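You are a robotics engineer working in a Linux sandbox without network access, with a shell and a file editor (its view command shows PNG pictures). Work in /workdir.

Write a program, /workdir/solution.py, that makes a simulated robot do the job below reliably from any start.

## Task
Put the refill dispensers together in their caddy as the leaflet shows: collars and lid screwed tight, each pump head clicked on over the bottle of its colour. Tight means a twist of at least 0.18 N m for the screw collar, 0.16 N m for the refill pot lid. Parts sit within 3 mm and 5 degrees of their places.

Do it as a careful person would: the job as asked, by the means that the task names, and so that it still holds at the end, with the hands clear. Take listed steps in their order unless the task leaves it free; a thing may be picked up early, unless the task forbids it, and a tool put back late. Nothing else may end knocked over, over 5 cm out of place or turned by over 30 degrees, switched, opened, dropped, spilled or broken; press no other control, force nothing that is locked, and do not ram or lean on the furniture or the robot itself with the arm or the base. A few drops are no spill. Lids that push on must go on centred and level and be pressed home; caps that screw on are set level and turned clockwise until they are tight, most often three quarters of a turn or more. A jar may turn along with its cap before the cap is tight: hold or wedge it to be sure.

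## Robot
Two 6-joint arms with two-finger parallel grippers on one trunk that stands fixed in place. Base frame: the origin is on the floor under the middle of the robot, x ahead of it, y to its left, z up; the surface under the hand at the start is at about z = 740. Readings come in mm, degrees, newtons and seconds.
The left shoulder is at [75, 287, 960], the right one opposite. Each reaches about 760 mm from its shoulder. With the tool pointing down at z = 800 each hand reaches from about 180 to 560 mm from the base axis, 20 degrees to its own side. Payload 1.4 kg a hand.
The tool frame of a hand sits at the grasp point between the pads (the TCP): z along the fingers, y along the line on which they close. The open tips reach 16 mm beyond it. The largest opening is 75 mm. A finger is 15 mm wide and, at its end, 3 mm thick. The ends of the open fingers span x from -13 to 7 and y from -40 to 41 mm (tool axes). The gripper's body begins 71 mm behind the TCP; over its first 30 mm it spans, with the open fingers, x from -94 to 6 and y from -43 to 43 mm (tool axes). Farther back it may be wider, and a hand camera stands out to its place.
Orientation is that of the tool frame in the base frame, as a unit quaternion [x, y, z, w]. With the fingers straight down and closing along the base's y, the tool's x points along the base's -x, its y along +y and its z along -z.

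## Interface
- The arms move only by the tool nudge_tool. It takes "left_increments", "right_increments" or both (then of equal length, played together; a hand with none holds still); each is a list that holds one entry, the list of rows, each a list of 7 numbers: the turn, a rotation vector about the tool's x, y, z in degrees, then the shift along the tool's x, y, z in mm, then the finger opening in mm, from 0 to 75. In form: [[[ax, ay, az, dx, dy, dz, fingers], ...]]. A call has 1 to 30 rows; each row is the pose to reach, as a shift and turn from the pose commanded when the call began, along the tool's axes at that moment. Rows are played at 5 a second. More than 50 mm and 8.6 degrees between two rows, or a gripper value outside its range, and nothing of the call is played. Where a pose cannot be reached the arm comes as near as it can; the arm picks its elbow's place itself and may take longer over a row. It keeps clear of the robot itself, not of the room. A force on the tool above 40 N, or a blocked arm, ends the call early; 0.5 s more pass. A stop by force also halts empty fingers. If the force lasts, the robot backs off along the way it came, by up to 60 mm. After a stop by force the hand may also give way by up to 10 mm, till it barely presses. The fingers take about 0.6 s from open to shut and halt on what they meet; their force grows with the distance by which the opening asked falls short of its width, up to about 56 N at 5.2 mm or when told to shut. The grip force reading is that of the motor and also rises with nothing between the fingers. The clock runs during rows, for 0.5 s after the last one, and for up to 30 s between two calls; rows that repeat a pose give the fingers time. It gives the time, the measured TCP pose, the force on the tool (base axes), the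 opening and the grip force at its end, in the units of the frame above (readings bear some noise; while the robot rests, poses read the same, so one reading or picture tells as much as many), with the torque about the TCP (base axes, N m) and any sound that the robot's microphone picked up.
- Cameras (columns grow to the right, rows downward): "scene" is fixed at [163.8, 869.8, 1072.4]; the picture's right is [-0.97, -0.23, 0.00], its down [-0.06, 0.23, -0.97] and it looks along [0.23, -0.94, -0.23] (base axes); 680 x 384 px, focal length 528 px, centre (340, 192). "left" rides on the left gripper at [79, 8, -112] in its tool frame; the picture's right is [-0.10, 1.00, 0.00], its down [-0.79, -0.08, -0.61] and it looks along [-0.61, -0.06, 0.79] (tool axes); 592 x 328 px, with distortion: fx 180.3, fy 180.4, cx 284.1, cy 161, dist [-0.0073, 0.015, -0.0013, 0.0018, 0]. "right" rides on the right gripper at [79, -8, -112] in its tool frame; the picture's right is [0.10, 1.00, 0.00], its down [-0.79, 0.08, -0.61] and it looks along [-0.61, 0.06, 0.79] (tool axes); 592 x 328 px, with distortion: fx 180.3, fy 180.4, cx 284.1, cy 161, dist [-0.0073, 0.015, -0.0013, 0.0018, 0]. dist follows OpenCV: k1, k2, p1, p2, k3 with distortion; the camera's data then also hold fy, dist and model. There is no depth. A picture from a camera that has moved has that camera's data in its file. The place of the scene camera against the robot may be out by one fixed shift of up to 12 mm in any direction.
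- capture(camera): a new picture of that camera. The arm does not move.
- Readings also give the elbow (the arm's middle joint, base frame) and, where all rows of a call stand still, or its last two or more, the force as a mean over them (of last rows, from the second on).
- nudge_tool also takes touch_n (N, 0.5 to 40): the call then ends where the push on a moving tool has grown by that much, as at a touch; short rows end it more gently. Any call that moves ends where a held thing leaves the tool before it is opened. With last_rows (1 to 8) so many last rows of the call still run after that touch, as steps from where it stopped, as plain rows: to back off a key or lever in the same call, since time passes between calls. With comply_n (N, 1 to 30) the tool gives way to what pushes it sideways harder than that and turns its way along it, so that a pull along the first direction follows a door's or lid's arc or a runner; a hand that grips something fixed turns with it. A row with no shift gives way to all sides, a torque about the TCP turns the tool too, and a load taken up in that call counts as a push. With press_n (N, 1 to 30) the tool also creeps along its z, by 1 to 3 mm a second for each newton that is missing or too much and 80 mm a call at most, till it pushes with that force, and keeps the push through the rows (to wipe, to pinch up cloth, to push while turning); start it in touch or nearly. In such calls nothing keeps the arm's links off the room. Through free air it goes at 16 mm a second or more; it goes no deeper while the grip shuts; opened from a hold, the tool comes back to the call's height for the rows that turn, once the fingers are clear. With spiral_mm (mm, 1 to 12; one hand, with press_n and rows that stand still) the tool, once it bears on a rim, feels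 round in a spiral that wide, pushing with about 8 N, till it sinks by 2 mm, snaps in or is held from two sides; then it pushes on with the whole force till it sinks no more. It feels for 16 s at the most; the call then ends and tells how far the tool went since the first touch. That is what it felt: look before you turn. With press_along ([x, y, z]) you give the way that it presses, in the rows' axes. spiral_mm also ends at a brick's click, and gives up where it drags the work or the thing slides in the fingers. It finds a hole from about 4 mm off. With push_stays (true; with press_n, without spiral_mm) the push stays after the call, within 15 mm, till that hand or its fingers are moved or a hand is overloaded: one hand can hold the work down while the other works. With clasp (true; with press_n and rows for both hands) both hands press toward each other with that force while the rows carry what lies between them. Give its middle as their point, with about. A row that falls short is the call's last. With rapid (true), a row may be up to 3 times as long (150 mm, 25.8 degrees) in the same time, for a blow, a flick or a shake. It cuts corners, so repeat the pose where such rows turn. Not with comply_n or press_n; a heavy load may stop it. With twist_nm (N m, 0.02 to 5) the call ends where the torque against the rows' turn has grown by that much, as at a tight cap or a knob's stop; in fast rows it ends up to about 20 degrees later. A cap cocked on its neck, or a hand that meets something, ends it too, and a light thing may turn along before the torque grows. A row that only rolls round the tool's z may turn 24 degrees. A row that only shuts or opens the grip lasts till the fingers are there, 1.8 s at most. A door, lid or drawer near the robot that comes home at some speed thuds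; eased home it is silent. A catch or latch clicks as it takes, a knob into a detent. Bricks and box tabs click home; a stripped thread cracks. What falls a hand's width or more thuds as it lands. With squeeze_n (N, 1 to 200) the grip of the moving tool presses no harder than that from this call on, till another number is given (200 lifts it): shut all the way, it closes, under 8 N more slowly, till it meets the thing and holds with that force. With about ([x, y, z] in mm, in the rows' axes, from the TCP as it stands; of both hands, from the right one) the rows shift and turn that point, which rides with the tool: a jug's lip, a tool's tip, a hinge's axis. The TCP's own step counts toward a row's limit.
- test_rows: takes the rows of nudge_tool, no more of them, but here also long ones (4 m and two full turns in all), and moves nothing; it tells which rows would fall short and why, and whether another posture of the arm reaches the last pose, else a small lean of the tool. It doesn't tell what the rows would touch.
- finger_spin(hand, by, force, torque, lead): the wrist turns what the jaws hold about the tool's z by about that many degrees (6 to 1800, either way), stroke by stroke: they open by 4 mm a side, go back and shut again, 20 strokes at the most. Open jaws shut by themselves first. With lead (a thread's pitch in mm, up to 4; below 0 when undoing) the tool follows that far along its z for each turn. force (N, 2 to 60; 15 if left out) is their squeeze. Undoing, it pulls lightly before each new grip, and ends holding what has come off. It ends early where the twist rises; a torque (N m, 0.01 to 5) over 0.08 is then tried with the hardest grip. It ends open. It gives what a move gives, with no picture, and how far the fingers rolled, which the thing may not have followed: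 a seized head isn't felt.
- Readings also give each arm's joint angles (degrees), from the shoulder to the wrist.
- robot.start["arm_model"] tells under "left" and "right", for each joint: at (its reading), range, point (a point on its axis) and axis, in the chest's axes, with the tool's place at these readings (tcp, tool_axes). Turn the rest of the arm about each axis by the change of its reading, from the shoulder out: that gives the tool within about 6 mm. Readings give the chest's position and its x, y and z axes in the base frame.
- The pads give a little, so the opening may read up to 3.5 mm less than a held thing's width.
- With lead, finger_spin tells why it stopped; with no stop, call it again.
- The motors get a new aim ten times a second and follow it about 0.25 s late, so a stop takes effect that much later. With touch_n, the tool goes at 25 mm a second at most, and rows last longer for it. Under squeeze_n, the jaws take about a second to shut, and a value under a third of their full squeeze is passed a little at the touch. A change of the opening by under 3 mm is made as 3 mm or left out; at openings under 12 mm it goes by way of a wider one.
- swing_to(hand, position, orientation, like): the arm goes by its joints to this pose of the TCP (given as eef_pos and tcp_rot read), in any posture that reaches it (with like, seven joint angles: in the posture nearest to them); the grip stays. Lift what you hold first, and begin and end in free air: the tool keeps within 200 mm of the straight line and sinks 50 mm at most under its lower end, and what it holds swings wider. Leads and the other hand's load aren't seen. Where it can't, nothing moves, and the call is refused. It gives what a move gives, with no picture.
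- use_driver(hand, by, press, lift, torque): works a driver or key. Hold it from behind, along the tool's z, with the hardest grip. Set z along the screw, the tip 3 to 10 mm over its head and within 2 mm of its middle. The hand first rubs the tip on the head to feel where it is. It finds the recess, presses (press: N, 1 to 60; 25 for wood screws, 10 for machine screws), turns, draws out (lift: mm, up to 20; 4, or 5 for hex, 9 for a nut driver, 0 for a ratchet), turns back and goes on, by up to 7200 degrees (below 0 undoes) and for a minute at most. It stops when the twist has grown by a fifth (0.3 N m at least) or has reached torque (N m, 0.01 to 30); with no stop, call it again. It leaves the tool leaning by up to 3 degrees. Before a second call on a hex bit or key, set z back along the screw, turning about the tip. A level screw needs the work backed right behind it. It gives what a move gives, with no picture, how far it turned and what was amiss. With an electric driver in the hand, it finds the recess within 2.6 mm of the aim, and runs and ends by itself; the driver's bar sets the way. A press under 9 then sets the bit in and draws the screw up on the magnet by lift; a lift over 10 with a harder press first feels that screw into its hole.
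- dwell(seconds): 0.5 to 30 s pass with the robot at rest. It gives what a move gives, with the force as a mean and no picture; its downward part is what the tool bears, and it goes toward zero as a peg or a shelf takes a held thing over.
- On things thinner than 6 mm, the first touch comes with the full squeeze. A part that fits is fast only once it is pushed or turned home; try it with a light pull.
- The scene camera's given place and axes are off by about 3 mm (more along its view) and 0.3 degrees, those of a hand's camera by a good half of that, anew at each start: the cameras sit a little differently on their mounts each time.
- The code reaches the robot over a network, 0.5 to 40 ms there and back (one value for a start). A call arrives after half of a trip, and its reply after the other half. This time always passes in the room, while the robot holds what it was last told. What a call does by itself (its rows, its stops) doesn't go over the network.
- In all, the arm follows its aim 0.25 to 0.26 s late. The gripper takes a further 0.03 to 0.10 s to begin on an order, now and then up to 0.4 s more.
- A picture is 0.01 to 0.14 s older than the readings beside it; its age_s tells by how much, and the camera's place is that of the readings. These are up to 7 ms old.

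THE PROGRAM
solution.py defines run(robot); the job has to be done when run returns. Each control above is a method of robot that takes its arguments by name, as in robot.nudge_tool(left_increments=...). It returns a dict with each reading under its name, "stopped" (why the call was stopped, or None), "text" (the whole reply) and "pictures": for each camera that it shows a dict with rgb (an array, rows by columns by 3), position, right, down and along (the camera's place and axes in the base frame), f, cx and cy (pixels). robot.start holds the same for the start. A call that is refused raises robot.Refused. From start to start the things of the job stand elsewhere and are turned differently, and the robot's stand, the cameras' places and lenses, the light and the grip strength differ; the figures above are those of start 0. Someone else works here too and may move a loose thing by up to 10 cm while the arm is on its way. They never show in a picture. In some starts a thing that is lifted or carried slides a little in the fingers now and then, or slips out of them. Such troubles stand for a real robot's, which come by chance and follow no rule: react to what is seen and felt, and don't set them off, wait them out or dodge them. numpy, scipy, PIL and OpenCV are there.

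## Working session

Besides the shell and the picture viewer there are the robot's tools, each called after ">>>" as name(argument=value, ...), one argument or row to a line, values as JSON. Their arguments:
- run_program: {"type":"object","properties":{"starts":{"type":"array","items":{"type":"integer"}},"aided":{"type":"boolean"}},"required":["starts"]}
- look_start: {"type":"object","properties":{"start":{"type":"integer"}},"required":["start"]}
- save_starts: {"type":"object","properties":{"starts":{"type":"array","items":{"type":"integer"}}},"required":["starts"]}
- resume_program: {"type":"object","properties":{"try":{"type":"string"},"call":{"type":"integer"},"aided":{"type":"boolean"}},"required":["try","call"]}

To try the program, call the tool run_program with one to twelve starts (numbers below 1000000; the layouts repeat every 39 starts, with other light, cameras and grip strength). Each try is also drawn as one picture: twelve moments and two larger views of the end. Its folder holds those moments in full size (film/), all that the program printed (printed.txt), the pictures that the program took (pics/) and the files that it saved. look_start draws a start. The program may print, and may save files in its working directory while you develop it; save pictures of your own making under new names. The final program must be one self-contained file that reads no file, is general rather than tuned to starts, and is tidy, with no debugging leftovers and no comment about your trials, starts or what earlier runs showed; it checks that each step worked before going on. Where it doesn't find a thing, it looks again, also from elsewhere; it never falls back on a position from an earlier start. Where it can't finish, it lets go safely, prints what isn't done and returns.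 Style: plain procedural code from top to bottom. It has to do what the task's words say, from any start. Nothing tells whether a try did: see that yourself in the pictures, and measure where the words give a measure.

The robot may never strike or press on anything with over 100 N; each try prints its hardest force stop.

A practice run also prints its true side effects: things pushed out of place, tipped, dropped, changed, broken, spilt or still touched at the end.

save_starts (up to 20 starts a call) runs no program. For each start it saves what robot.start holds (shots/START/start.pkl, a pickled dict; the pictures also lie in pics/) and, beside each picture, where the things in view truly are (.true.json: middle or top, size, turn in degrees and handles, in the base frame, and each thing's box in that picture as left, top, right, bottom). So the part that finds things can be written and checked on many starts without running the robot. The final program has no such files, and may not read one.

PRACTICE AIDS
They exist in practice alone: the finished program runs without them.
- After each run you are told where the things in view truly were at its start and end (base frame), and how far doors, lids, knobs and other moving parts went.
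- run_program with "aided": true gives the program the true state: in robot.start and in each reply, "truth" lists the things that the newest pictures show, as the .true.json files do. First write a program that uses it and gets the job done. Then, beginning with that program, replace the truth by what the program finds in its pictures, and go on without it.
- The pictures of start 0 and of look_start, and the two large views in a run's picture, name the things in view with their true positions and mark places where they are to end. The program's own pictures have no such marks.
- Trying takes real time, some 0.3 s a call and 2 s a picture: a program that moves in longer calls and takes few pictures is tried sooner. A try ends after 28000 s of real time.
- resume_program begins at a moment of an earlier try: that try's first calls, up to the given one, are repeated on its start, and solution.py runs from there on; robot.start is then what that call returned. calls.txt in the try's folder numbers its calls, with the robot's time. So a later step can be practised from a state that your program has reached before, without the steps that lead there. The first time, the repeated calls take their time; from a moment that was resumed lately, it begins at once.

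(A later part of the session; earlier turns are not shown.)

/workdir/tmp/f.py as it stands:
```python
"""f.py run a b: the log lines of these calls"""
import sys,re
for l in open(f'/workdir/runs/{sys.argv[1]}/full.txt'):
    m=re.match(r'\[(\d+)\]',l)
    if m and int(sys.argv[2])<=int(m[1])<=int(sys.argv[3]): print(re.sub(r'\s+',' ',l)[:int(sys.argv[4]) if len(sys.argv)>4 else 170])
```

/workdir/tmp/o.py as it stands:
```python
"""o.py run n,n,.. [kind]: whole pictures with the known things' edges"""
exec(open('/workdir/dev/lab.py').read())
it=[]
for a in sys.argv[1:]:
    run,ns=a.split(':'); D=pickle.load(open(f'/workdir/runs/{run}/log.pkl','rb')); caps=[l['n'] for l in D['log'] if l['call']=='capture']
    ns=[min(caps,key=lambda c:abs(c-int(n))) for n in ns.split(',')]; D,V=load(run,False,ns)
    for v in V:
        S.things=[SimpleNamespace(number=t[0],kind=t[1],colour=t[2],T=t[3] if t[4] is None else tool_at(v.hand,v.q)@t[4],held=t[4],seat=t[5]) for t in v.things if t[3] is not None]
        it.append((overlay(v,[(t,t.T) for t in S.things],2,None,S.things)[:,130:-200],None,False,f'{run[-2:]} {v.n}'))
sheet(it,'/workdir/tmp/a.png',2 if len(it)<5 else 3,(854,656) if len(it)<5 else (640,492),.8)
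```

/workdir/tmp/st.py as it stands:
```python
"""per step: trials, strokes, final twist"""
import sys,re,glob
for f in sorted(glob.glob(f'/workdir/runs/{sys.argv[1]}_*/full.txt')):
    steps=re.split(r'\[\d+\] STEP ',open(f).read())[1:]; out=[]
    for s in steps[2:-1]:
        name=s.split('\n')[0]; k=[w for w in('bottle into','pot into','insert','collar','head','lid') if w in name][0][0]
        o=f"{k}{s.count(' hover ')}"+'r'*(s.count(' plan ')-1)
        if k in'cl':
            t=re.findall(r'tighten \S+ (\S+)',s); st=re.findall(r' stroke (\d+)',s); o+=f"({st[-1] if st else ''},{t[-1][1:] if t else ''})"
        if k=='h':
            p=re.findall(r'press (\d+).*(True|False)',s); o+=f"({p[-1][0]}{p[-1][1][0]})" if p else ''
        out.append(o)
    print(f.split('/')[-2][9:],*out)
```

>>> run_program(
  starts=[147,50,106,57,19,21,22,24,25,27,29,31],
  aided=true,
)

```text
start 147: the program ran to its end; ended at 1559 s after 796 calls; force stops 0; side effects: none; picture: runs/038_start147/film.png
truly, at the start (base frame, mm): bottle caddy middle [502.0, -14.0, 755.0], turned -90.0 degrees; cleanser dispenser middle [494.0, 221.0, 795.0], turned 161.0 degrees; pump insert middle [530.0, -235.0, 812.0], turned -90.0 degrees; toner dispenser middle [501.0, 332.0, 795.0], turned 13.0 degrees; pump insert middle [530.0, -305.0, 812.0], turned -90.0 degrees; lotion dispenser middle [604.0, 194.0, 787.0], turned 40.0 degrees; pump insert middle [530.0, -375.0, 812.0], turned -90.0 degrees; refill pot middle [407.0, 228.0, 776.0], turned -149.0 degrees; screw collar middle [474.0, -224.0, 756.0], turned -91.0 degrees; pump head middle [397.0, -267.0, 757.0], turned 48.0 degrees; screw collar middle [472.0, -287.0, 756.0], turned -117.0 degrees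; pump head middle [620.0, -291.0, 749.0], turned -60.0 degrees; screw collar middle [627.0, -372.0, 748.0], turned -2.0 degrees; pump head middle [346.0, -283.0, 749.0], turned 177.0 degrees; refill pot lid middle [410.0, 116.0, 748.0], turned 165.0 degrees; pump board middle [465.0, -305.0, 789.0], turned -90.0 degrees
truly, at the end (base frame, mm): bottle caddy middle [317.0, -24.0, 755.0], turned 92.0 degrees; cleanser dispenser middle [319.0, -117.0, 795.0], turned -180.0 degrees; pump insert middle [316.0, 7.0, 816.0], turned -81.0 degrees; toner dispenser middle [318.0, -55.0, 795.0], turned -90.0 degrees; pump insert middle [318.0, -55.0, 816.0], turned -70.0 degrees; lotion dispenser middle [316.0, 7.0, 795.0], turned -90.0 degrees; pump insert middle [320.0, -117.0, 816.0], turned -79.0 degrees; refill pot middle [315.0, 69.0, 776.0], turned -90.0 degrees; screw collar middle [318.0, -55.0, 838.0], turned 128.0 degrees; pump head middle [328.0, -117.0, 871.0], turned 92.0 degrees; screw collar middle [319.0, -117.0, 838.0], turned -83.0 degrees; pump head middle [326.0, -54.0, 871.0], turned 92.0 degrees; screw collar middle [316.0, 7.0, 838.0], turned -3.0 degrees; pump head middle [325.0, 7.0, 871.0], turned 93.0 degrees; refill pot lid middle [315.0, 69.0, 801.0], turned 93.0 degrees; pump board middle [465.0, -305.0, 789.0], turned -90.0 degrees
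[796] All done.

start 50: the program ran to its end; ended at 1536 s after 759 calls; force stops 0; side effects: none; picture: runs/038_start50/film.png
truly, at the start (base frame, mm): bottle caddy middle [396.0, 42.0, 755.0], turned -155.0 degrees; cleanser dispenser middle [537.0, 223.0, 787.0], turned -15.0 degrees; pump insert middle [480.0, -135.0, 812.0], turned -90.0 degrees; toner dispenser middle [460.0, 415.0, 795.0], turned -90.0 degrees; pump insert middle [480.0, -205.0, 812.0], turned -90.0 degrees; lotion dispenser middle [564.0, 366.0, 787.0], turned -177.0 degrees; pump insert middle [480.0, -275.0, 812.0], turned -90.0 degrees; refill pot middle [370.0, 390.0, 776.0], turned -90.0 degrees; screw collar middle [410.0, -135.0, 756.0], turned -90.0 degrees; pump head middle [561.0, -301.0, 749.0], turned -1.0 degrees; screw collar middle [410.0, -205.0, 756.0], turned -90.0 degrees; pump head middle [342.0, -219.0, 757.0], turned -70.0 degrees; screw collar middle [352.0, -299.0, 756.0], turned 137.0 degrees; pump head middle [294.0, -211.0, 749.0], turned -173.0 degrees; refill pot lid middle [438.0, 304.0, 756.0], turned 111.0 degrees; pump board middle [415.0, -205.0, 789.0], turned -90.0 degrees
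truly, at the end (base frame, mm): bottle caddy middle [323.0, 54.0, 755.0], turned 89.0 degrees; cleanser dispenser middle [321.0, -40.0, 795.0], turned 0.0 degrees; pump insert middle [321.0, -40.0, 816.0], turned -97.0 degrees; toner dispenser middle [323.0, 22.0, 795.0], turned 179.0 degrees; pump insert middle [322.0, 22.0, 816.0], turned -105.0 degrees; lotion dispenser middle [324.0, 84.0, 795.0], turned 89.0 degrees; pump insert middle [324.0, 84.0, 816.0], turned -61.0 degrees; refill pot middle [325.0, 147.0, 776.0], turned 179.0 degrees; screw collar middle [323.0, 22.0, 838.0], turned -112.0 degrees; pump head middle [329.0, -40.0, 871.0], turned 89.0 degrees; screw collar middle [324.0, 84.0, 838.0], turned -62.0 degrees; screw collar middle [321.0, -40.0, 838.0], turned -158.0 degrees; pump head middle [333.0, 84.0, 871.0], turned 88.0 degrees; refill pot lid middle [325.0, 147.0, 806.0], turned 154.0 degrees; bottle board middle [415.0, 350.0, 745.0], turned -90.0 degrees; pump board middle [415.0, -204.0, 789.0], turned -90.0 degrees
[74] the caddy to a handy place: something is in the way
[389] a collar on the blue bottle: it is not where it was
[611] the pink head on its bottle: the hand does not get down to it
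[700] the lid on the pot: the caddy is not where it was
[708] the lid on the pot: the caddy is not where it was
[716] the lid on the pot: the caddy is not where it was
[724] the lid on the pot: the caddy is not where it was
[732] the lid on the pot: the caddy is not where it was
[740] the lid on the pot: the caddy is not where it was
[748] the lid on the pot: the caddy is not where it was
[756] the lid on the pot: the caddy is not where it was
[759] Not done: the lid on the pot

start 106: the program ran to its end; ended at 1438 s after 738 calls; force stops 0; side effects: none; picture: runs/038_start106/film.png
truly, at the start (base frame, mm): bottle caddy middle [453.0, 1.0, 755.0], turned -156.0 degrees; cleanser dispenser middle [510.0, 235.0, 795.0], turned -90.0 degrees; pump insert middle [530.0, -185.0, 812.0], turned -90.0 degrees; toner dispenser middle [510.0, 365.0, 795.0], turned -90.0 degrees; pump insert middle [530.0, -255.0, 812.0], turned -90.0 degrees; lotion dispenser middle [607.0, 175.0, 787.0], turned 176.0 degrees; pump insert middle [530.0, -325.0, 812.0], turned -90.0 degrees; refill pot middle [420.0, 340.0, 776.0], turned -90.0 degrees; screw collar middle [485.0, -160.0, 756.0], turned 40.0 degrees; pump head middle [390.0, -313.0, 757.0], turned 138.0 degrees; screw collar middle [472.0, -229.0, 756.0], turned 95.0 degrees; pump head middle [626.0, -219.0, 749.0], turned 162.0 degrees; screw collar middle [621.0, -329.0, 748.0], turned -139.0 degrees; pump head middle [558.0, -122.0, 749.0], turned -167.0 degrees; refill pot lid middle [403.0, 225.0, 756.0], turned 127.0 degrees; bottle board middle [465.0, 300.0, 745.0], turned -90.0 degrees
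truly, at the end (base frame, mm): bottle caddy middle [314.0, 17.0, 755.0], turned 88.0 degrees; cleanser dispenser middle [311.0, -76.0, 795.0], turned -94.0 degrees; pump insert middle [311.0, -76.0, 816.0], turned -98.0 degrees; toner dispenser middle [313.0, -14.0, 795.0], turned 178.0 degrees; pump insert middle [313.0, -14.0, 816.0], turned -89.0 degrees; lotion dispenser middle [315.0, 48.0, 795.0], turned 88.0 degrees; pump insert middle [315.0, 48.0, 816.0], turned -86.0 degrees; refill pot middle [318.0, 110.0, 776.0], turned 178.0 degrees; screw collar middle [313.0, -14.0, 838.0], turned -118.0 degrees; pump head middle [390.0, -313.0, 757.0], turned 138.0 degrees; screw collar middle [311.0, -76.0, 838.0], turned 162.0 degrees; pump head middle [626.0, -219.0, 749.0], turned 162.0 degrees; screw collar middle [621.0, -329.0, 748.0], turned -139.0 degrees; pump head middle [558.0, -122.0, 749.0], turned -167.0 degrees; refill pot lid middle [403.0, 225.0, 756.0], turned 127.0 degrees; bottle board middle [465.0, 300.0, 745.0], turned -90.0 degrees
[177] the pink bottle into its pocket: it is not where it was
[336] a collar on the green bottle: it is not where it was
[503] a collar on the pink bottle: it is not to be seen
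[533] a collar on the pink bottle: it is not to be seen
[569] a collar on the pink bottle: it is not to be seen
[603] a collar on the pink bottle: it is not to be seen
[639] a collar on the pink bottle: it is not to be seen
[669] a collar on the pink bottle: it is not to be seen
[705] a collar on the pink bottle: it is not to be seen
[735] a collar on the pink bottle: it is not to be seen
[738] Not done: a collar on the pink bottle; the green head on its bottle; the blue head on its bottle; the pink head on its bottle; the lid on the pot

start 57: the program ran to its end; ended at 1472 s after 757 calls; force stops 0; side effects: none; picture: runs/038_start57/film.png
truly, at the start (base frame, mm): bottle caddy middle [458.0, 9.0, 755.0], turned -26.0 degrees; cleanser dispenser middle [474.0, 212.0, 795.0], turned 41.0 degrees; pump insert middle [529.0, -212.0, 812.0], turned -90.0 degrees; toner dispenser middle [527.0, 295.0, 796.0], turned 35.0 degrees; pump insert middle [530.0, -282.0, 812.0], turned -90.0 degrees; lotion dispenser middle [595.0, 287.0, 787.0], turned -129.0 degrees; pump insert middle [530.0, -352.0, 812.0], turned -90.0 degrees; refill pot middle [594.0, 161.0, 768.0], turned -125.0 degrees; screw collar middle [477.0, -189.0, 756.0], turned 31.0 degrees; pump head middle [395.0, -299.0, 757.0], turned -105.0 degrees; screw collar middle [619.0, -308.0, 748.0], turned 45.0 degrees; pump head middle [377.0, -346.0, 757.0], turned -104.0 degrees; screw collar middle [447.0, -344.0, 756.0], turned 13.0 degrees; pump head middle [518.0, -423.0, 749.0], turned 150.0 degrees; refill pot lid middle [388.0, 254.0, 756.0], turned 79.0 degrees; bottle board middle [457.0, 238.0, 745.0], turned -91.0 degrees
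truly, at the end (base frame, mm): bottle caddy middle [329.0, -23.0, 755.0], turned 69.0 degrees; cleanser dispenser middle [297.0, -110.0, 795.0], turned 69.0 degrees; pump insert middle [296.0, -110.0, 816.0], turned -106.0 degrees; toner dispenser middle [318.0, -52.0, 795.0], turned -20.0 degrees; pump insert middle [318.0, -52.0, 816.0], turned -95.0 degrees; lotion dispenser middle [340.0, 6.0, 795.0], turned 159.0 degrees; pump insert middle [340.0, 7.0, 816.0], turned -95.0 degrees; refill pot middle [362.0, 64.0, 776.0], turned -112.0 degrees; screw collar middle [318.0, -52.0, 838.0], turned -123.0 degrees; pump head middle [304.0, -113.0, 871.0], turned 69.0 degrees; screw collar middle [340.0, 6.0, 838.0], turned 1.0 degrees; pump head middle [326.0, -55.0, 871.0], turned 69.0 degrees; screw collar middle [297.0, -110.0, 838.0], turned 76.0 degrees; pump head middle [348.0, 4.0, 871.0], turned 69.0 degrees; refill pot lid middle [362.0, 64.0, 801.0], turned -52.0 degrees; pump board middle [464.0, -282.0, 789.0], turned -90.0 degrees
[98] the gold pot into its pocket: the arm has been stopped
[495] a collar on the pink bottle: it is not where it was
[757] All done.

start 19: the program ran to its end; ended at 1710 s after 923 calls; force stops 0; side effects: none; picture: runs/038_start19/film.png
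truly, at the start (base frame, mm): bottle caddy middle [447.0, 84.0, 755.0], turned -3.0 degrees; cleanser dispenser middle [510.0, 285.0, 795.0], turned -90.0 degrees; pump insert middle [519.0, -139.0, 812.0], turned -87.0 degrees; toner dispenser middle [510.0, 415.0, 795.0], turned -90.0 degrees; pump insert middle [523.0, -209.0, 812.0], turned -87.0 degrees; lotion dispenser middle [510.0, 350.0, 795.0], turned -90.0 degrees; pump insert middle [526.0, -279.0, 812.0], turned -87.0 degrees; refill pot middle [450.0, 294.0, 776.0], turned -80.0 degrees; screw collar middle [449.0, -143.0, 756.0], turned -87.0 degrees; pump head middle [396.0, -242.0, 757.0], turned -4.0 degrees; screw collar middle [448.0, -242.0, 756.0], turned -57.0 degrees; pump head middle [422.0, -312.0, 757.0], turned 47.0 degrees; screw collar middle [604.0, -246.0, 748.0], turned -162.0 degrees; pump head middle [490.0, -79.0, 749.0], turned -100.0 degrees; refill pot lid middle [621.0, 357.0, 748.0], turned -82.0 degrees; bottle board middle [465.0, 350.0, 745.0], turned -90.0 degrees
truly, at the end (base frame, mm): bottle caddy middle [328.0, 47.0, 755.0], turned 90.0 degrees; cleanser dispenser middle [328.0, -45.0, 795.0], turned 0.0 degrees; pump insert middle [328.0, -46.0, 816.0], turned -90.0 degrees; toner dispenser middle [328.0, 16.0, 795.0], turned 90.0 degrees; pump insert middle [328.0, 16.0, 816.0], turned -74.0 degrees; lotion dispenser middle [328.0, 78.0, 795.0], turned 179.0 degrees; pump insert middle [328.0, 77.0, 816.0], turned -61.0 degrees; refill pot middle [328.0, 140.0, 776.0], turned -91.0 degrees; screw collar middle [328.0, 16.0, 838.0], turned 130.0 degrees; pump head middle [337.0, -46.0, 871.0], turned 90.0 degrees; screw collar middle [328.0, -45.0, 838.0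], turned -160.0 degrees; pump head middle [337.0, 16.0, 871.0], turned 90.0 degrees; screw collar middle [328.0, 78.0, 838.0], turned -161.0 degrees; pump head middle [337.0, 78.0, 871.0], turned 91.0 degrees; refill pot lid middle [328.0, 140.0, 801.0], turned 17.0 degrees; bottle board middle [465.0, 350.0, 745.0], turned -90.0 degrees
[62] the caddy to a handy place: it is not where it was
[272] the blue bottle into its pocket: it does not go in
[923] All done.

start 21: the program ran to its end; ended at 1484 s after 793 calls; force stops 0; side effects: none; picture: runs/038_start21/film.png
truly, at the start (base frame, mm): bottle caddy middle [350.0, 92.0, 755.0], turned 165.0 degrees; cleanser dispenser middle [339.0, 269.0, 795.0], turned -93.0 degrees; pump insert middle [414.0, -139.0, 812.0], turned -86.0 degrees; toner dispenser middle [385.0, 427.0, 795.0], turned 70.0 degrees; pump insert middle [419.0, -209.0, 812.0], turned -86.0 degrees; lotion dispenser middle [493.0, 309.0, 787.0], turned -110.0 degrees; pump insert middle [425.0, -278.0, 812.0], turned -86.0 degrees; refill pot middle [320.0, 390.0, 776.0], turned -90.0 degrees; screw collar middle [344.0, -144.0, 756.0], turned -86.0 degrees; pump head middle [308.0, -315.0, 757.0], turned 15.0 degrees; screw collar middle [352.0, -195.0, 756.0], turned -2.0 degrees; pump head middle [374.0, -273.0, 757.0], turned -40.0 degrees; screw collar middle [506.0, -302.0, 748.0], turned -150.0 degrees; pump head middle [281.0, -84.0, 749.0], turned 33.0 degrees; refill pot lid middle [323.0, 333.0, 756.0], turned -173.0 degrees; pump board middle [355.0, -214.0, 789.0], turned -86.0 degrees
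truly, at the end (base frame, mm): bottle caddy middle [334.0, 59.0, 755.0], turned 101.0 degrees; cleanser dispenser middle [351.0, -32.0, 795.0], turned -79.0 degrees; pump insert middle [351.0, -32.0, 816.0], turned -78.0 degrees; toner dispenser middle [340.0, 29.0, 795.0], turned 10.0 degrees; pump insert middle [340.0, 29.0, 816.0], turned -83.0 degrees; lotion dispenser middle [328.0, 90.0, 795.0], turned 100.0 degrees; pump insert middle [328.0, 91.0, 816.0], turned -61.0 degrees; refill pot middle [317.0, 151.0, 776.0], turned 9.0 degrees; screw collar middle [351.0, -32.0, 838.0], turned 135.0 degrees; pump head middle [360.0, -30.0, 871.0], turned 101.0 degrees; screw collar middle [340.0, 29.0, 838.0], turned -167.0 degrees; pump head middle [348.0, 31.0, 871.0], turned 102.0 degrees; screw collar middle [328.0, 90.0, 838.0], turned -161.0 degrees; pump head middle [337.0, 92.0, 871.0], turned 101.0 degrees; refill pot lid middle [317.0, 151.0, 801.0], turned 60.0 degrees; bottle board middle [365.0, 350.0, 745.0], turned -90.0 degrees
[793] All done.

start 22: the program ran to its end; ended at 1478 s after 752 calls; force stops 0; side effects: none; picture: runs/038_start22/film.png
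truly, at the start (base frame, mm): bottle caddy middle [396.0, 5.0, 755.0], turned -35.0 degrees; cleanser dispenser middle [477.0, 191.0, 795.0], turned -90.0 degrees; pump insert middle [480.0, -235.0, 812.0], turned -90.0 degrees; toner dispenser middle [460.0, 315.0, 795.0], turned -90.0 degrees; pump insert middle [480.0, -305.0, 812.0], turned -90.0 degrees; lotion dispenser middle [460.0, 250.0, 795.0], turned -90.0 degrees; pump insert middle [480.0, -375.0, 812.0], turned -90.0 degrees; refill pot middle [563.0, 273.0, 768.0], turned 13.0 degrees; screw collar middle [410.0, -235.0, 756.0], turned -90.0 degrees; pump head middle [335.0, -279.0, 757.0], turned 176.0 degrees; screw collar middle [569.0, -266.0, 748.0], turned 167.0 degrees; pump head middle [347.0, -375.0, 757.0], turned -90.0 degrees; screw collar middle [421.0, -348.0, 756.0], turned 176.0 degrees; pump head middle [391.0, -179.0, 749.0], turned -91.0 degrees; refill pot lid middle [372.0, 182.0, 756.0], turned 119.0 degrees; pump board middle [415.0, -305.0, 789.0], turned -90.0 degrees
truly, at the end (base frame, mm): bottle caddy middle [314.0, -16.0, 755.0], turned 88.0 degrees; cleanser dispenser middle [310.0, -109.0, 795.0], turned -3.0 degrees; pump insert middle [311.0, -109.0, 816.0], turned -95.0 degrees; toner dispenser middle [312.0, -47.0, 795.0], turned 86.0 degrees; pump insert middle [312.0, -47.0, 816.0], turned -79.0 degrees; lotion dispenser middle [315.0, 15.0, 795.0], turned 178.0 degrees; pump insert middle [315.0, 14.0, 816.0], turned -51.0 degrees; refill pot middle [317.0, 77.0, 776.0], turned 86.0 degrees; screw collar middle [310.0, -109.0, 838.0], turned 134.0 degrees; pump head middle [319.0, -109.0, 871.0], turned 88.0 degrees; screw collar middle [315.0, 15.0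, 838.0], turned -142.0 degrees; pump head middle [320.0, -48.0, 871.0], turned 87.0 degrees; screw collar middle [312.0, -47.0, 838.0], turned -101.0 degrees; pump head middle [323.0, 14.0, 871.0], turned 88.0 degrees; refill pot lid middle [317.0, 77.0, 801.0], turned 3.0 degrees; pump board middle [415.0, -305.0, 789.0], turned -90.0 degrees
[471] a collar on the pink bottle: it is not where it was
[752] All done.

start 24: the program ran to its end; ended at 1446 s after 732 calls; force stops 0; side effects: none; picture: runs/038_start24/film.png
truly, at the start (base frame, mm): bottle caddy middle [411.0, -67.0, 755.0], turned 124.0 degrees; cleanser dispenser middle [436.0, 154.0, 795.0], turned -6.0 degrees; pump insert middle [480.0, -285.0, 812.0], turned -90.0 degrees; toner dispenser middle [445.0, 283.0, 795.0], turned 100.0 degrees; pump insert middle [480.0, -355.0, 812.0], turned -90.0 degrees; lotion dispenser middle [554.0, 215.0, 787.0], turned 97.0 degrees; pump insert middle [480.0, -425.0, 812.0], turned -90.0 degrees; refill pot middle [370.0, 240.0, 776.0], turned -90.0 degrees; screw collar middle [423.0, -273.0, 756.0], turned 171.0 degrees; pump head middle [560.0, -364.0, 749.0], turned -15.0 degrees; screw collar middle [352.0, -371.0, 756.0], turned 10.0 degrees; pump head middle [346.0, -425.0, 757.0], turned -90.0 degrees; screw collar middle [420.0, -434.0, 756.0], turned -179.0 degrees; pump head middle [476.0, -226.0, 749.0], turned 120.0 degrees; refill pot lid middle [363.0, 117.0, 756.0], turned 155.0 degrees; bottle board middle [415.0, 200.0, 745.0], turned -90.0 degrees
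truly, at the end (base frame, mm): bottle caddy middle [318.0, -67.0, 755.0], turned 88.0 degrees; cleanser dispenser middle [316.0, -160.0, 795.0], turned -92.0 degrees; pump insert middle [316.0, -160.0, 816.0], turned -91.0 degrees; toner dispenser middle [318.0, -99.0, 795.0], turned -2.0 degrees; pump insert middle [317.0, -99.0, 816.0], turned -79.0 degrees; lotion dispenser middle [320.0, -36.0, 795.0], turned -3.0 degrees; pump insert middle [320.0, -36.0, 816.0], turned -66.0 degrees; refill pot middle [321.0, 26.0, 776.0], turned 177.0 degrees; screw collar middle [318.0, -99.0, 838.0], turned 17.0 degrees; pump head middle [324.0, -160.0, 871.0], turned 89.0 degrees; screw collar middle [316.0, -160.0, 838.0], turned -3.0 degrees; pump head middle [326.0, -99.0, 871.0], turned 89.0 degrees; screw collar middle [320.0, -36.0, 838.0], turned -82.0 degrees; pump head middle [328.0, -37.0, 871.0], turned 86.0 degrees; refill pot lid middle [321.0, 26.0, 801.0], turned 81.0 degrees; pump board middle [415.0, -355.0, 789.0], turned -90.0 degrees
[732] All done.

start 25: the program ran to its end; ended at 1631 s after 834 calls; force stops 0; side effects: none; picture: runs/038_start25/film.png
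truly, at the start (base frame, mm): bottle caddy middle [449.0, 114.0, 755.0], turned -165.0 degrees; cleanser dispenser middle [609.0, 347.0, 787.0], turned 163.0 degrees; pump insert middle [530.0, -135.0, 812.0], turned -90.0 degrees; toner dispenser middle [510.0, 415.0, 795.0], turned -90.0 degrees; pump insert middle [530.0, -205.0, 812.0], turned -90.0 degrees; lotion dispenser middle [618.0, 284.0, 787.0], turned -81.0 degrees; pump insert middle [530.0, -275.0, 812.0], turned -90.0 degrees; refill pot middle [395.0, 355.0, 776.0], turned -97.0 degrees; screw collar middle [460.0, -135.0, 756.0], turned -90.0 degrees; pump head middle [405.0, -283.0, 757.0], turned -113.0 degrees; screw collar middle [609.0, -190.0, 748.0], turned -85.0 degrees; screw collar middle [479.0, -251.0, 756.0], turned 87.0 degrees; pump head middle [423.0, -73.0, 749.0], turned 145.0 degrees; refill pot lid middle [439.0, 277.0, 756.0], turned -62.0 degrees; bottle board middle [465.0, 350.0, 745.0], turned -90.0 degrees; pump board middle [465.0, -205.0, 789.0], turned -90.0 degrees
truly, at the end (base frame, mm): bottle caddy middle [307.0, -19.0, 755.0], turned 78.0 degrees; cleanser dispenser middle [288.0, -109.0, 795.0], turned 78.0 degrees; pump insert middle [288.0, -110.0, 816.0], turned -104.0 degrees; toner dispenser middle [301.0, -49.0, 795.0], turned 168.0 degrees; pump insert middle [301.0, -49.0, 816.0], turned -87.0 degrees; lotion dispenser middle [314.0, 12.0, 795.0], turned 168.0 degrees; pump insert middle [314.0, 11.0, 816.0], turned -70.0 degrees; refill pot middle [326.0, 72.0, 776.0], turned -104.0 degrees; screw collar middle [288.0, -109.0, 838.0], turned 121.0 degrees; pump head middle [296.0, -112.0, 871.0], turned 79.0 degrees; screw collar middle [314.0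, 12.0, 838.0], turned -66.0 degrees; pump head middle [309.0, -51.0, 871.0], turned 80.0 degrees; screw collar middle [301.0, -49.0, 838.0], turned 125.0 degrees; pump head middle [322.0, 10.0, 871.0], turned 78.0 degrees; refill pot lid middle [326.0, 72.0, 801.0], turned -161.0 degrees; bottle board middle [465.0, 350.0, 745.0], turned -90.0 degrees
[834] All done.

start 27: the program ran to its end; ended at 1405 s after 731 calls; force stops 0; side effects: none; picture: runs/038_start27/film.png
truly, at the start (base frame, mm): bottle caddy middle [477.0, -48.0, 755.0], turned 172.0 degrees; cleanser dispenser middle [624.0, 274.0, 787.0], turned -107.0 degrees; pump insert middle [530.0, -235.0, 812.0], turned -90.0 degrees; toner dispenser middle [525.0, 318.0, 795.0], turned -91.0 degrees; pump insert middle [530.0, -305.0, 812.0], turned -90.0 degrees; lotion dispenser middle [527.0, 224.0, 795.0], turned 9.0 degrees; pump insert middle [530.0, -375.0, 812.0], turned -90.0 degrees; refill pot middle [418.0, 277.0, 776.0], turned 171.0 degrees; screw collar middle [460.0, -235.0, 756.0], turned -90.0 degrees; screw collar middle [429.0, -285.0, 756.0], turned -176.0 degrees; pump head middle [413.0, -342.0, 757.0], turned -132.0 degrees; screw collar middle [384.0, -397.0, 756.0], turned -45.0 degrees; pump head middle [496.0, -184.0, 749.0], turned 38.0 degrees; refill pot lid middle [433.0, 182.0, 756.0], turned -22.0 degrees; pump board middle [465.0, -305.0, 789.0], turned -90.0 degrees; bottle board middle [479.0, 253.0, 745.0], turned -91.0 degrees
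truly, at the end (base frame, mm): bottle caddy middle [313.0, -19.0, 755.0], turned 89.0 degrees; cleanser dispenser middle [311.0, -112.0, 795.0], turned 179.0 degrees; pump insert middle [312.0, -112.0, 816.0], turned -95.0 degrees; toner dispenser middle [313.0, -51.0, 795.0], turned 179.0 degrees; pump insert middle [313.0, -50.0, 816.0], turned -77.0 degrees; lotion dispenser middle [314.0, 12.0, 795.0], turned -92.0 degrees; pump insert middle [314.0, 12.0, 816.0], turned -65.0 degrees; refill pot middle [315.0, 74.0, 776.0], turned 88.0 degrees; screw collar middle [314.0, 12.0, 838.0], turned -69.0 degrees; pump head middle [321.0, -112.0, 871.0], turned 88.0 degrees; screw collar middle [313.0, -51.0, 838.0], turned 100.0 degrees; pump head middle [321.0, -50.0, 871.0], turned 88.0 degrees; screw collar middle [311.0, -112.0, 838.0], turned -37.0 degrees; pump head middle [322.0, 12.0, 871.0], turned 89.0 degrees; refill pot lid middle [315.0, 74.0, 801.0], turned -121.0 degrees; pump board middle [465.0, -305.0, 789.0], turned -90.0 degrees
[731] All done.

start 29: the program ran to its end; ended at 1562 s after 762 calls; force stops 0; side effects: none; picture: runs/038_start29/film.png
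truly, at the start (base frame, mm): bottle caddy middle [351.0, -33.0, 755.0], turned -132.0 degrees; cleanser dispenser middle [510.0, 247.0, 787.0], turned 38.0 degrees; pump insert middle [430.0, -235.0, 812.0], turned -90.0 degrees; toner dispenser middle [410.0, 315.0, 795.0], turned -90.0 degrees; pump insert middle [430.0, -305.0, 812.0], turned -90.0 degrees; lotion dispenser middle [380.0, 243.0, 795.0], turned -170.0 degrees; pump insert middle [430.0, -375.0, 812.0], turned -90.0 degrees; refill pot middle [320.0, 290.0, 776.0], turned -90.0 degrees; screw collar middle [296.0, -221.0, 756.0], turned 101.0 degrees; pump head middle [519.0, -321.0, 749.0], turned 175.0 degrees; screw collar middle [522.0, -390.0, 748.0], turned -4.0 degrees; pump head middle [349.0, -384.0, 757.0], turned -112.0 degrees; screw collar middle [337.0, -291.0, 756.0], turned -119.0 degrees; pump head middle [238.0, -363.0, 749.0], turned -73.0 degrees; refill pot lid middle [307.0, 192.0, 756.0], turned -17.0 degrees; bottle board middle [365.0, 250.0, 745.0], turned -90.0 degrees
truly, at the end (base frame, mm): bottle caddy middle [307.0, -28.0, 755.0], turned 88.0 degrees; cleanser dispenser middle [304.0, -120.0, 795.0], turned -2.0 degrees; pump insert middle [304.0, -121.0, 816.0], turned -108.0 degrees; toner dispenser middle [306.0, -59.0, 795.0], turned -94.0 degrees; pump insert middle [306.0, -59.0, 816.0], turned -81.0 degrees; lotion dispenser middle [308.0, 3.0, 795.0], turned 86.0 degrees; pump insert middle [308.0, 3.0, 816.0], turned -61.0 degrees; refill pot middle [311.0, 66.0, 776.0], turned 178.0 degrees; screw collar middle [304.0, -120.0, 838.0], turned 144.0 degrees; pump head middle [312.0, -121.0, 871.0], turned 88.0 degrees; screw collar middle [308.0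, 3.0, 838.0], turned -38.0 degrees; pump head middle [315.0, -59.0, 871.0], turned 88.0 degrees; screw collar middle [306.0, -59.0, 838.0], turned 132.0 degrees; pump head middle [238.0, -363.0, 749.0], turned -73.0 degrees; refill pot lid middle [307.0, 192.0, 756.0], turned -17.0 degrees; pump board middle [365.0, -305.0, 789.0], turned -90.0 degrees
[666] the pink head on its bottle: the arm has fallen short
[679] the pink head on its bottle: the arm has fallen short
[692] the pink head on its bottle: the arm has fallen short
[705] the pink head on its bottle: the arm has fallen short
[718] the pink head on its bottle: the arm has fallen short
[731] the pink head on its bottle: the arm has fallen short
[744] the pink head on its bottle: the arm has fallen short
[757] the pink head on its bottle: the arm has fallen short
[762] Not done: the pink head on its bottle; the lid on the pot

start 31: the program ran to its end; ended at 1478 s after 779 calls; force stops 0; side effects: none; picture: runs/038_start31/film.png
truly, at the start (base frame, mm): bottle caddy middle [404.0, 190.0, 755.0], turned 159.0 degrees; cleanser dispenser middle [394.0, 441.0, 795.0], turned 106.0 degrees; pump insert middle [480.0, -85.0, 812.0], turned -90.0 degrees; toner dispenser middle [460.0, 465.0, 795.0], turned -90.0 degrees; pump insert middle [480.0, -155.0, 812.0], turned -90.0 degrees; lotion dispenser middle [485.0, 366.0, 795.0], turned -69.0 degrees; pump insert middle [480.0, -225.0, 812.0], turned -90.0 degrees; refill pot middle [575.0, 395.0, 768.0], turned 133.0 degrees; screw collar middle [410.0, -85.0, 756.0], turned -90.0 degrees; pump head middle [346.0, -155.0, 757.0], turned -90.0 degrees; screw collar middle [334.0, -247.0, 756.0], turned 66.0 degrees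; pump head middle [567.0, -231.0, 749.0], turned -139.0 degrees; screw collar middle [566.0, -128.0, 748.0], turned 13.0 degrees; pump head middle [520.0, -282.0, 749.0], turned -98.0 degrees; refill pot lid middle [382.0, 329.0, 756.0], turned -120.0 degrees; bottle board middle [415.0, 400.0, 745.0], turned -90.0 degrees
truly, at the end (base frame, mm): bottle caddy middle [296.0, 109.0, 755.0], turned 90.0 degrees; cleanser dispenser middle [297.0, 16.0, 795.0], turned 90.0 degrees; pump insert middle [296.0, 140.0, 816.0], turned -97.0 degrees; toner dispenser middle [296.0, 78.0, 795.0], turned 179.0 degrees; pump insert middle [296.0, 78.0, 816.0], turned -92.0 degrees; lotion dispenser middle [296.0, 140.0, 795.0], turned 179.0 degrees; pump insert middle [296.0, 16.0, 816.0], turned -90.0 degrees; refill pot middle [296.0, 202.0, 776.0], turned 178.0 degrees; screw collar middle [296.0, 78.0, 838.0], turned -64.0 degrees; pump head middle [305.0, 15.0, 871.0], turned 89.0 degrees; screw collar middle [297.0, 16.0, 838.0], turned 48.0 degrees; pump head middle [305.0, 78.0, 871.0], turned 89.0 degrees; screw collar middle [296.0, 140.0, 838.0], turned -101.0 degrees; pump head middle [305.0, 140.0, 871.0], turned 89.0 degrees; refill pot lid middle [296.0, 202.0, 801.0], turned 149.0 degrees; bottle board middle [415.0, 400.0, 745.0], turned -90.0 degrees
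[779] All done.
```

```bash
cd /workdir; export OMP_NUM_THREADS=1 OPENBLAS_NUM_THREADS=1; cp -r src src_038; python3 tmp/st.py 038; python3 tmp/f.py 038_start50 672 716 170 | grep -v '== ch\|find'; python3 tmp/f.py 038_start106 468 535 200 | grep -v '== ch' | head -30; python3 tmp/f.py 038_start29 655 680 200 | grep -v '== ch'
```

```text
106 p1 b1 b1 b2r i1 i1 i1 c1r(732,.31) c1(732,.3) c0(,)
147 p1 b1 b1 b2 i1 i1 i1 c1(735,.32) c1(732,.37) c2(731,.32) h1(17T) h1r(17T) h1rr(17T) l1(532,.45)
19 p1r b1 b8r b1 i1 i1 i1 c1(732,.4) c1(734,.31) c1(735,.32) h1(17T) h1(17T) h1r(17T) l2(534,.32)
21 p1 b1 b4 b1 i1 i1 i1 c1(733,.29) c1(729,.3) c1(733,.29) h1(17T) h1r(17T) h1(17T) l1(539,.29)
22 p1 b1 b1 b1 i1 i1 i1 c1(730,.33) c1(730,.35) c2r(731,.32) h1(17T) h1(17T) h1r(17T) l1(531,.33)
24 p1 b1 b1 b1 i1 i1 i1 c1(734,.32) c1(733,.32) c1(732,.3) h1(17T) h1(17T) h1r(17T) l3(530,.31)
25 p1 b1 b1 b2 i1 i1 i1 c1(733,.29) c1(731,.32) c6(734,.3) h1(17T) h1r(17T) h1r(17T) l1(534,.34)
27 p1 b1 b1 b1 i1 i1 i1 c1(731,.33) c1(731,.3) c1(739,.31) h1(17T) h1(17T) h5(17T) l1(536,.29)
29 p1 b1 b1 b1 i1 i1 i1 c1(732,.3) c1(731,.38) c1(731,.32) h3(17T) h1r(17T) h0rrrrrrr
31 p1r b1 b1 b1 i1 i1 i1 c1(733,.32) c1(732,.33) c1(732,.29) h1(17T) h1r(17T) h1r(17T) l1(534,.32)
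50 p1 b1 b1 b1 i1 i1 i1 c1(735,.31) c1r(733,.29) c1(731,.3) h1(17T) h1(17T) h1rr(17T) l1(,)
57 p1r b1 b1 b1 i1 i1 i1 c1(735,.33) c1(730,.34) c2r(733,.29) h1(17T) h1(17T) h1(17T) l1(530,.34)
[674] plan lid gold [426.24 310.28 756. ] 0 31 179 22 [((1.2), 'left', (330, (0.0), 0), (315, (0.0), 0), ([313.82, 149.5 , 799.9 ]), 1)] 
[676] refit lid 51 0.81 -0.001 [-0.8 -0.21 -0. 0.01 -0. -0. ] 
[676] refit lid 51 0.81 -0.001 [-0. -0. -0. 0.01 -0. -0. ] 
[678] refit lid 53 0.6 -0.019 [-0.22 0.64 -0.03 -0.01 -0. 0. ] 
[678] refit lid 104 0.68 -0.007 [ 0.22 -0.63 -0.03 0.01 -0. 0. ] 
[681] refit lid 28 0.61 0.001 [ 0.43 1.25 -0.01 -0. 0. 0. ] 
[681] shut 42.8 [-0.1 1.2 -0.54 0.14 0.06 -0.08] 
[683] load lid 28 0.8 -0.006 [-0.05 0.05 -0.03 0. 0.01 0. ] 42.8 
[685] refit caddy 271 0.7 0.0 [ 0.37 -0.17 0.03 -0.05 0.05 0.05] 
[687] load lid 28 0.94 -0.006 [-0.24 -0.05 -0.13 -0.03 0.03 0.02] 42.8 
[687] refit caddy 208 0.65 -0.002 [ 0.26 0.41 -0.22 -0.02 -0.03 0.1 ] 
[687] refit pot 69 0.62 0.002 [ 0.19 0.09 0.01 -0.01 0.01 -0. ] 
[689] load lid 28 0.92 -0.013 [ 0.01 0.02 0.01 0. -0. -0. ] 42.8 
[689] refit caddy 194 0.7 -0.004 [-0.17 0.38 -0.45 -0.01 -0.04 0.04] 
[689] refit pot 58 0.57 0.001 [ 0.3 0.48 0.03 -0.01 0. -0.46] 
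[692] hover [ 0.58 0.25 59.09 0.03 -0.07 0.16] 
[693] touch [ 0.69 1. 52.89 0.25 -0.09 0.21] 
[694] wiggle [ 0.73 1.08 49.88 0.34 0.13 0.06] 
[698] refit caddy 187 0.71 -0.001 [-0.9 0.1 -0.14 -0. -0.01 -0.05] 
[698] refit pot 49 0.64 0.034 [ 0.31 -1.33 0.05 0. 0. -0.53] 
[698] refit lid 53 0.82 -0.025 [-0.28 0.66 0.51 -0.67 -0.53 -0. ] 
[698] seat True [-0.28 0.66 0.51 -0.67 -0.53 -0. ] 
[698] strokes left 0 -61 -16 
[700] refit caddy 70 0.48 0.0 [ 1.6 -0.51 0.04 -0. 0.01 -0.25] 
[700] refit pot 30 0.33 -0.006 [-0.2 1.11 0.03 -0.01 -0. 0.19] 
[700] the lid on the pot: the caddy is not where it was 
[704] refit caddy 243 0.77 0.003 [ 0.64 0.09 0.25 -0.03 0.01 -0.14] 
[705] refit caddy 243 0.75 0.002 [-0.11 0.06 0.17 -0.04 0.01 -0.05] 
[705] refit pot 7 0.9 -0.0 [ 0.03 -0.14 0. 0. 0. 0.11] 
[705] refit lid 33 0.92 -0.023 [ 0.09 -0.44 0.56 0.07 -0.04 -0. ] 
[705] seat True [ 0.09 -0.44 0.56 0.07 -0.04 -0. ] 
[705] strokes left 0 -68 -15 
[708] refit caddy 69 0.49 -0.001 [ 0.77 -0.42 -0.07 0. 0.01 -0.08] 
[708] refit pot 32 0.45 -0.001 [ 0.07 0.77 0.03 -0.01 0. 0.17] 
[708] the lid on the pot: the caddy is not where it was 
[712] refit caddy 241 0.82 0.001 [-0.07 -0.13 0.11 -0.02 0. 0.06] 
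[713] refit caddy 241 0.81 0.001 [ 0.01 0.03 0.12 -0.02 0.01 0.05] 
[713] refit pot 5 0.73 -0.002 [-0.01 0.34 -0.01 -0. -0. -0.07] 
[713] refit lid 32 0.93 -0.017 [ 0.08 -0.31 0.49 -0.23 -0.11 -0. ] 
[713] seat True [ 0.08 -0.31 0.49 -0.23 -0.11 -0. ] 
[713] strokes left 0 -68 -15 
[716] refit caddy 69 0.49 -0.001 [ 0.24 -1.11 -0.08 0. 0.01 -0.41] 
[716] refit pot 30 0.35 -0.004 [ 0.18 0.81 0.02 -0. 0. -0.04] 
[716] the lid on the pot: the caddy is not where it was 
[468] tighten -43.8 0.3 [0.1, -0.19, 0.34] 
[472] refit caddy 271 0.77 -0.001 [-1.22 -0.47 -0.09 -0.06 -0.07 0.09] 
[472] refit bottle 86 0.75 -0.004 [ 0.02 -0.07 -0.01 -0.01 -0.02 0.02] 
[472] refit collar 44 0.93 0.027 [-0.44 0.23 -0.09 0.16 -0.15 -0. ] 
[472] seat True [-0.44 0.23 -0.09 0.16 -0.15 -0. ] 
[472] STEP a collar on the pink bottle 
[484] find collar gold [(0.73, 0.92, [308.0, -86.0], 90), (0.5, 0.75, [309.0, -88.0], 0), (0.43, 0.8, [401.0, 236.0], 0), (0.35, 0.8, [388.0, 241.0], 90), (0.33, 0.8, [403.0, 236.0], 180)] 
[490] find collar gold [] 
[503] find collar gold [(0.39, 0.65, [378.0, 235.0], 90), (0.28, 0.59, [391.0, 243.0], 0), (0.26, 0.59, [387.0, 242.0], 180)] 
[503] a collar on the pink bottle: it is not to be seen 
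[507] refit caddy 161 0.85 -0.001 [ 0.22 0.37 -0.14 -0.04 0.04 0.1 ] 
[520] find collar gold [(0.41, 0.79, [402.0, 236.0], 0), (0.4, 0.82, [385.0, 224.0], 90), (0.38, 0.79, [403.0, 237.0], 180)] 
[533] find collar gold [(0.38, 0.68, [380.0, 237.0], 90), (0.33, 0.63, [390.0, 242.0], 0), (0.28, 0.63, [387.0, 242.0], 180)] 
[533] a collar on the pink bottle: it is not to be seen 
[655] press 13 [ 0.71 -0.97 118.26 -0.2 -0.18 -0.08] False 
[656] press 17 [ 0.89 -1.17 114.13 -0.43 0.02 -0.02] True 
[660] refit caddy 402 0.8 0.002 [-0.99 -0.46 0.13 0.03 -0. 0.12] 
[660] refit bottle 70 0.95 0.008 [-0.32 -0.39 0. 0. 0.02 -0.79] 
[660] refit head 70 0.99 -0.019 [ 0.06 -0.05 0.49 -0.97 0.07 0.12] 
[660] seat True [ 0.06 -0.05 0.49 -0.97 0.07 0.12] 
[660] STEP the pink head on its bottle 
[662] find head pink [(0.87, 0.87, [264.0, -355.0], 0), (0.57, 0.82, [265.0, -346.0], 90), (0.58, 0.78, [273.0, -362.0], 90)] 
[662] plan head pink [ 263.64 -355.07 749. ] 0 -71 0 61 [] 
[662] drag 38.611397225696905 left [[ 0.98 -0.12 -0.19 261.96] 
[666] aim here [ 0.83 0.17 0.66 -0.11 -0.05 0.06] 0.0 
[666] the pink head on its bottle: the arm has fallen short 
[672] refit caddy 153 0.89 0.0 [ 0.94 0.42 0. -0.02 0.08 -0.14] 
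[675] find head pink [(0.85, 0.86, [264.0, -356.0], 0), (0.58, 0.8, [266.0, -346.0], 90), (0.58, 0.79, [274.0, -362.0], 90)] 
[675] plan head pink [ 264.31 -355.68 749. ] 0 -71 0 61 [] 
[675] drag 38.456771544813265 left [[ 0.98 -0.12 -0.19 262.62] 
[679] aim here [ 0.54 0.21 0.51 0.04 -0. 0.1 ] 0.0 
[679] the pink head on its bottle: the arm has fallen short 
```

```bash
cd /workdir; export OMP_NUM_THREADS=1 OPENBLAS_NUM_THREADS=1; grep 'find collar' runs/038_start106/full.txt | cut -c1-200 | head -8; python3 tmp/f.py 038_start106 328 345 200 | grep -v '== ch'; rm -f tmp/a.png; python3 tmp/o.py 038_start50:700,708 038_start106:476,478,480 038_start29:662; cat src/50_calibration.py | sed -n 75,137p
```

```text
[58]   find collar gold [(0.92, 0.82, [491.0, -145.0], 0), (0.93, 0.8, [481.0, -214.0], 0), (0.53, 0.81, [473.0, -210.0], 90), (0.49, 0.82, [492.0, -145.0], 180), (0.48, 0.8, [487.0, -214.0], 180)]
[58]   find collar gold [(0.93, 0.8, [481.0, -214.0], 0), (0.53, 0.81, [473.0, -210.0], 90), (0.48, 0.8, [487.0, -214.0], 180), (0.41, 0.61, [401.0, 236.0], 0), (0.46, 0.63, [382.0, 239.0], 90)]
[58]   find collar gold [(0.41, 0.61, [401.0, 236.0], 0), (0.46, 0.63, [382.0, 239.0], 90), (0.37, 0.61, [402.0, 234.0], 180)]
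[333]   find collar gold [(0.89, 0.88, [481.0, -215.0], 0), (0.53, 0.88, [481.0, -215.0], 180), (0.37, 0.83, [469.0, -210.0], 90)]
[342]   find collar gold []
[342]   find collar gold [(0.88, 0.88, [454.0, -282.0], 0), (0.48, 0.88, [454.0, -281.0], 180), (0.38, 0.84, [442.0, -275.0], 90)]
[346]   find collar gold [(0.93, 0.86, [455.0, -282.0], 0), (0.51, 0.86, [455.0, -282.0], 180), (0.5, 0.81, [446.0, -283.0], 90)]
[410]   find collar gold [(0.86, 0.9, [491.0, -145.0], 0), (0.54, 0.9, [491.0, -145.0], 180), (0.51, 0.87, [476.0, -148.0], 90)]
[331] refit caddy 334 0.88 -0.001 [-0.26 0.38 -0.07 0.05 -0.05 0.02] 
[331] refit bottle 60 0.84 0.005 [-0.55 -0.04 -0.02 -0.01 -0.01 0.34] 
[331] refit insert 53 0.92 -0.008 [ 0.06 -0.01 0.38 -0.34 0.27 0. ] 
[331] seat True [ 0.06 -0.01 0.38 -0.34 0.27 0. ] 
[331] STEP a collar on the green bottle 
[333] find collar gold [(0.89, 0.88, [481.0, -215.0], 0), (0.53, 0.88, [481.0, -215.0], 180), (0.37, 0.83, [469.0, -210.0], 90)] 
[333] plan collar gold [ 480.81 -214.73 756.5 ] 0 35 35 30 [((3.5), 'right', (90, (-15.0), 0), (240, (-15.0), 0), ([314.47, -65.54, 835.45]), 0)] 
[336] refit collar 74 0.16 0.005 [-3.55 0.62 0.01 0. -0. -0. ] 
[336] a collar on the green bottle: it is not where it was 
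[340] refit caddy 178 0.88 -0.001 [-0.5 0.03 -0.13 -0.07 -0.04 -0.17] 
[342] find collar gold [] 
[342] find collar gold [(0.88, 0.88, [454.0, -282.0], 0), (0.48, 0.88, [454.0, -281.0], 180), (0.38, 0.84, [442.0, -275.0], 90)] 

    x = np.zeros(len(stiffness))
    for scale in (100, 30, 10, 5, 3, 2, 2):
        miss = misses(x)
        if scale > 4:
            J = np.array([misses(x + 0.001 * e) - miss for e in np.eye(len(x))]).T / 0.001
        weight = np.repeat(1 / (1 + (miss.reshape(-1, 6) ** 2).mean(1) / scale ** 2), 6)
        x -= np.linalg.solve(J.T @ (J * weight[:, None]) + np.diag(stiffness), J.T @ (weight * miss) + stiffness * x)
    miss = misses(x).reshape(-1, 6)
    S.errors = x
    return moved(level, np.array([x[42], x[43], 0, 0, 0, x[44]])), np.sqrt((miss ** 2).mean(1))


def survey(hand):
    """Pictures of the hand's half of the table."""
    views = []
    for azimuth, radius, pitch in ((25, 300, 10), (15, 440, 20), (-12, 450, 20), (-15, 330, 15), (-42, 340, 15),
                                   (-40, 250, 0), (0, 230, 0)):
        swing(hand, polar_pose(hand, azimuth + (0, -8, 8)[S.attempt % 3], radius, 960, pitch))
        views.append(look(hand))
    return views


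def study_caddy(hand, T):
    """Sightings of the caddy from postures that differ in every joint."""
    views, sightings = [], []
    for distance, yaw, pitch, roll in ((250, 0, 10, 0), (240, -60, 5, 20), (270, -25, 30, -20),
                                       (300, 0, 40, 0), (270, 25, 30, 20), (240, 60, 5, -20)):
        spot = vantage(hand, T[:3, 3] + UP * CADDY_TOP, distance, yaw, pitch, roll, lowest=920)
        if spot is not None:
            swing(hand, spot)
            views.append(look(hand))
            sighting = sight_caddy(views[-1], [T] + [guess for _, guess in caddy_guesses(views[-1])[:2]])
            sightings += [sighting] if sighting else []
    return views, sightings


def learn_the_arms():
    """Looks over the table and calibrates both arms on the caddy; gives the views and the caddy's pose."""
    views = []
    set_errors(np.zeros(42))
    for hand in SIDE:
        park(hand)
    for hand in SIDE:
        views += survey(hand)
        park(hand)
    sightings = [sight_caddy(view, [guess for _, guess in caddy_guesses(view)[:3]]) for view in views]
    sightings = sorted(filter(None, sightings), key=lambda s: -s.match * min(s.count, 150))
    if not sightings:
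        raise Mishap("the caddy is not to be seen")
    for hand in SIDE:
        T, _ = calibrate(sightings)
        more_views, more_sightings = study_caddy(hand, T)
        views, sightings = views + more_views, sightings + more_sightings
        park(hand)
    T, misses = calibrate(sightings)
    note("calibration", [s.view.hand[0] for s in sightings], misses)
    agreeing = [sighting.view.hand for sighting, miss in zip(sightings, misses) if miss < 3]
    if min(map(agreeing.count, SIDE)) < 4 or len(agreeing) < 0.75 * len(sightings):
        raise Mishap("the pictures of the caddy do not agree")
    for view in views:
        view.camera = camera_pose(view)
    return views, T
```

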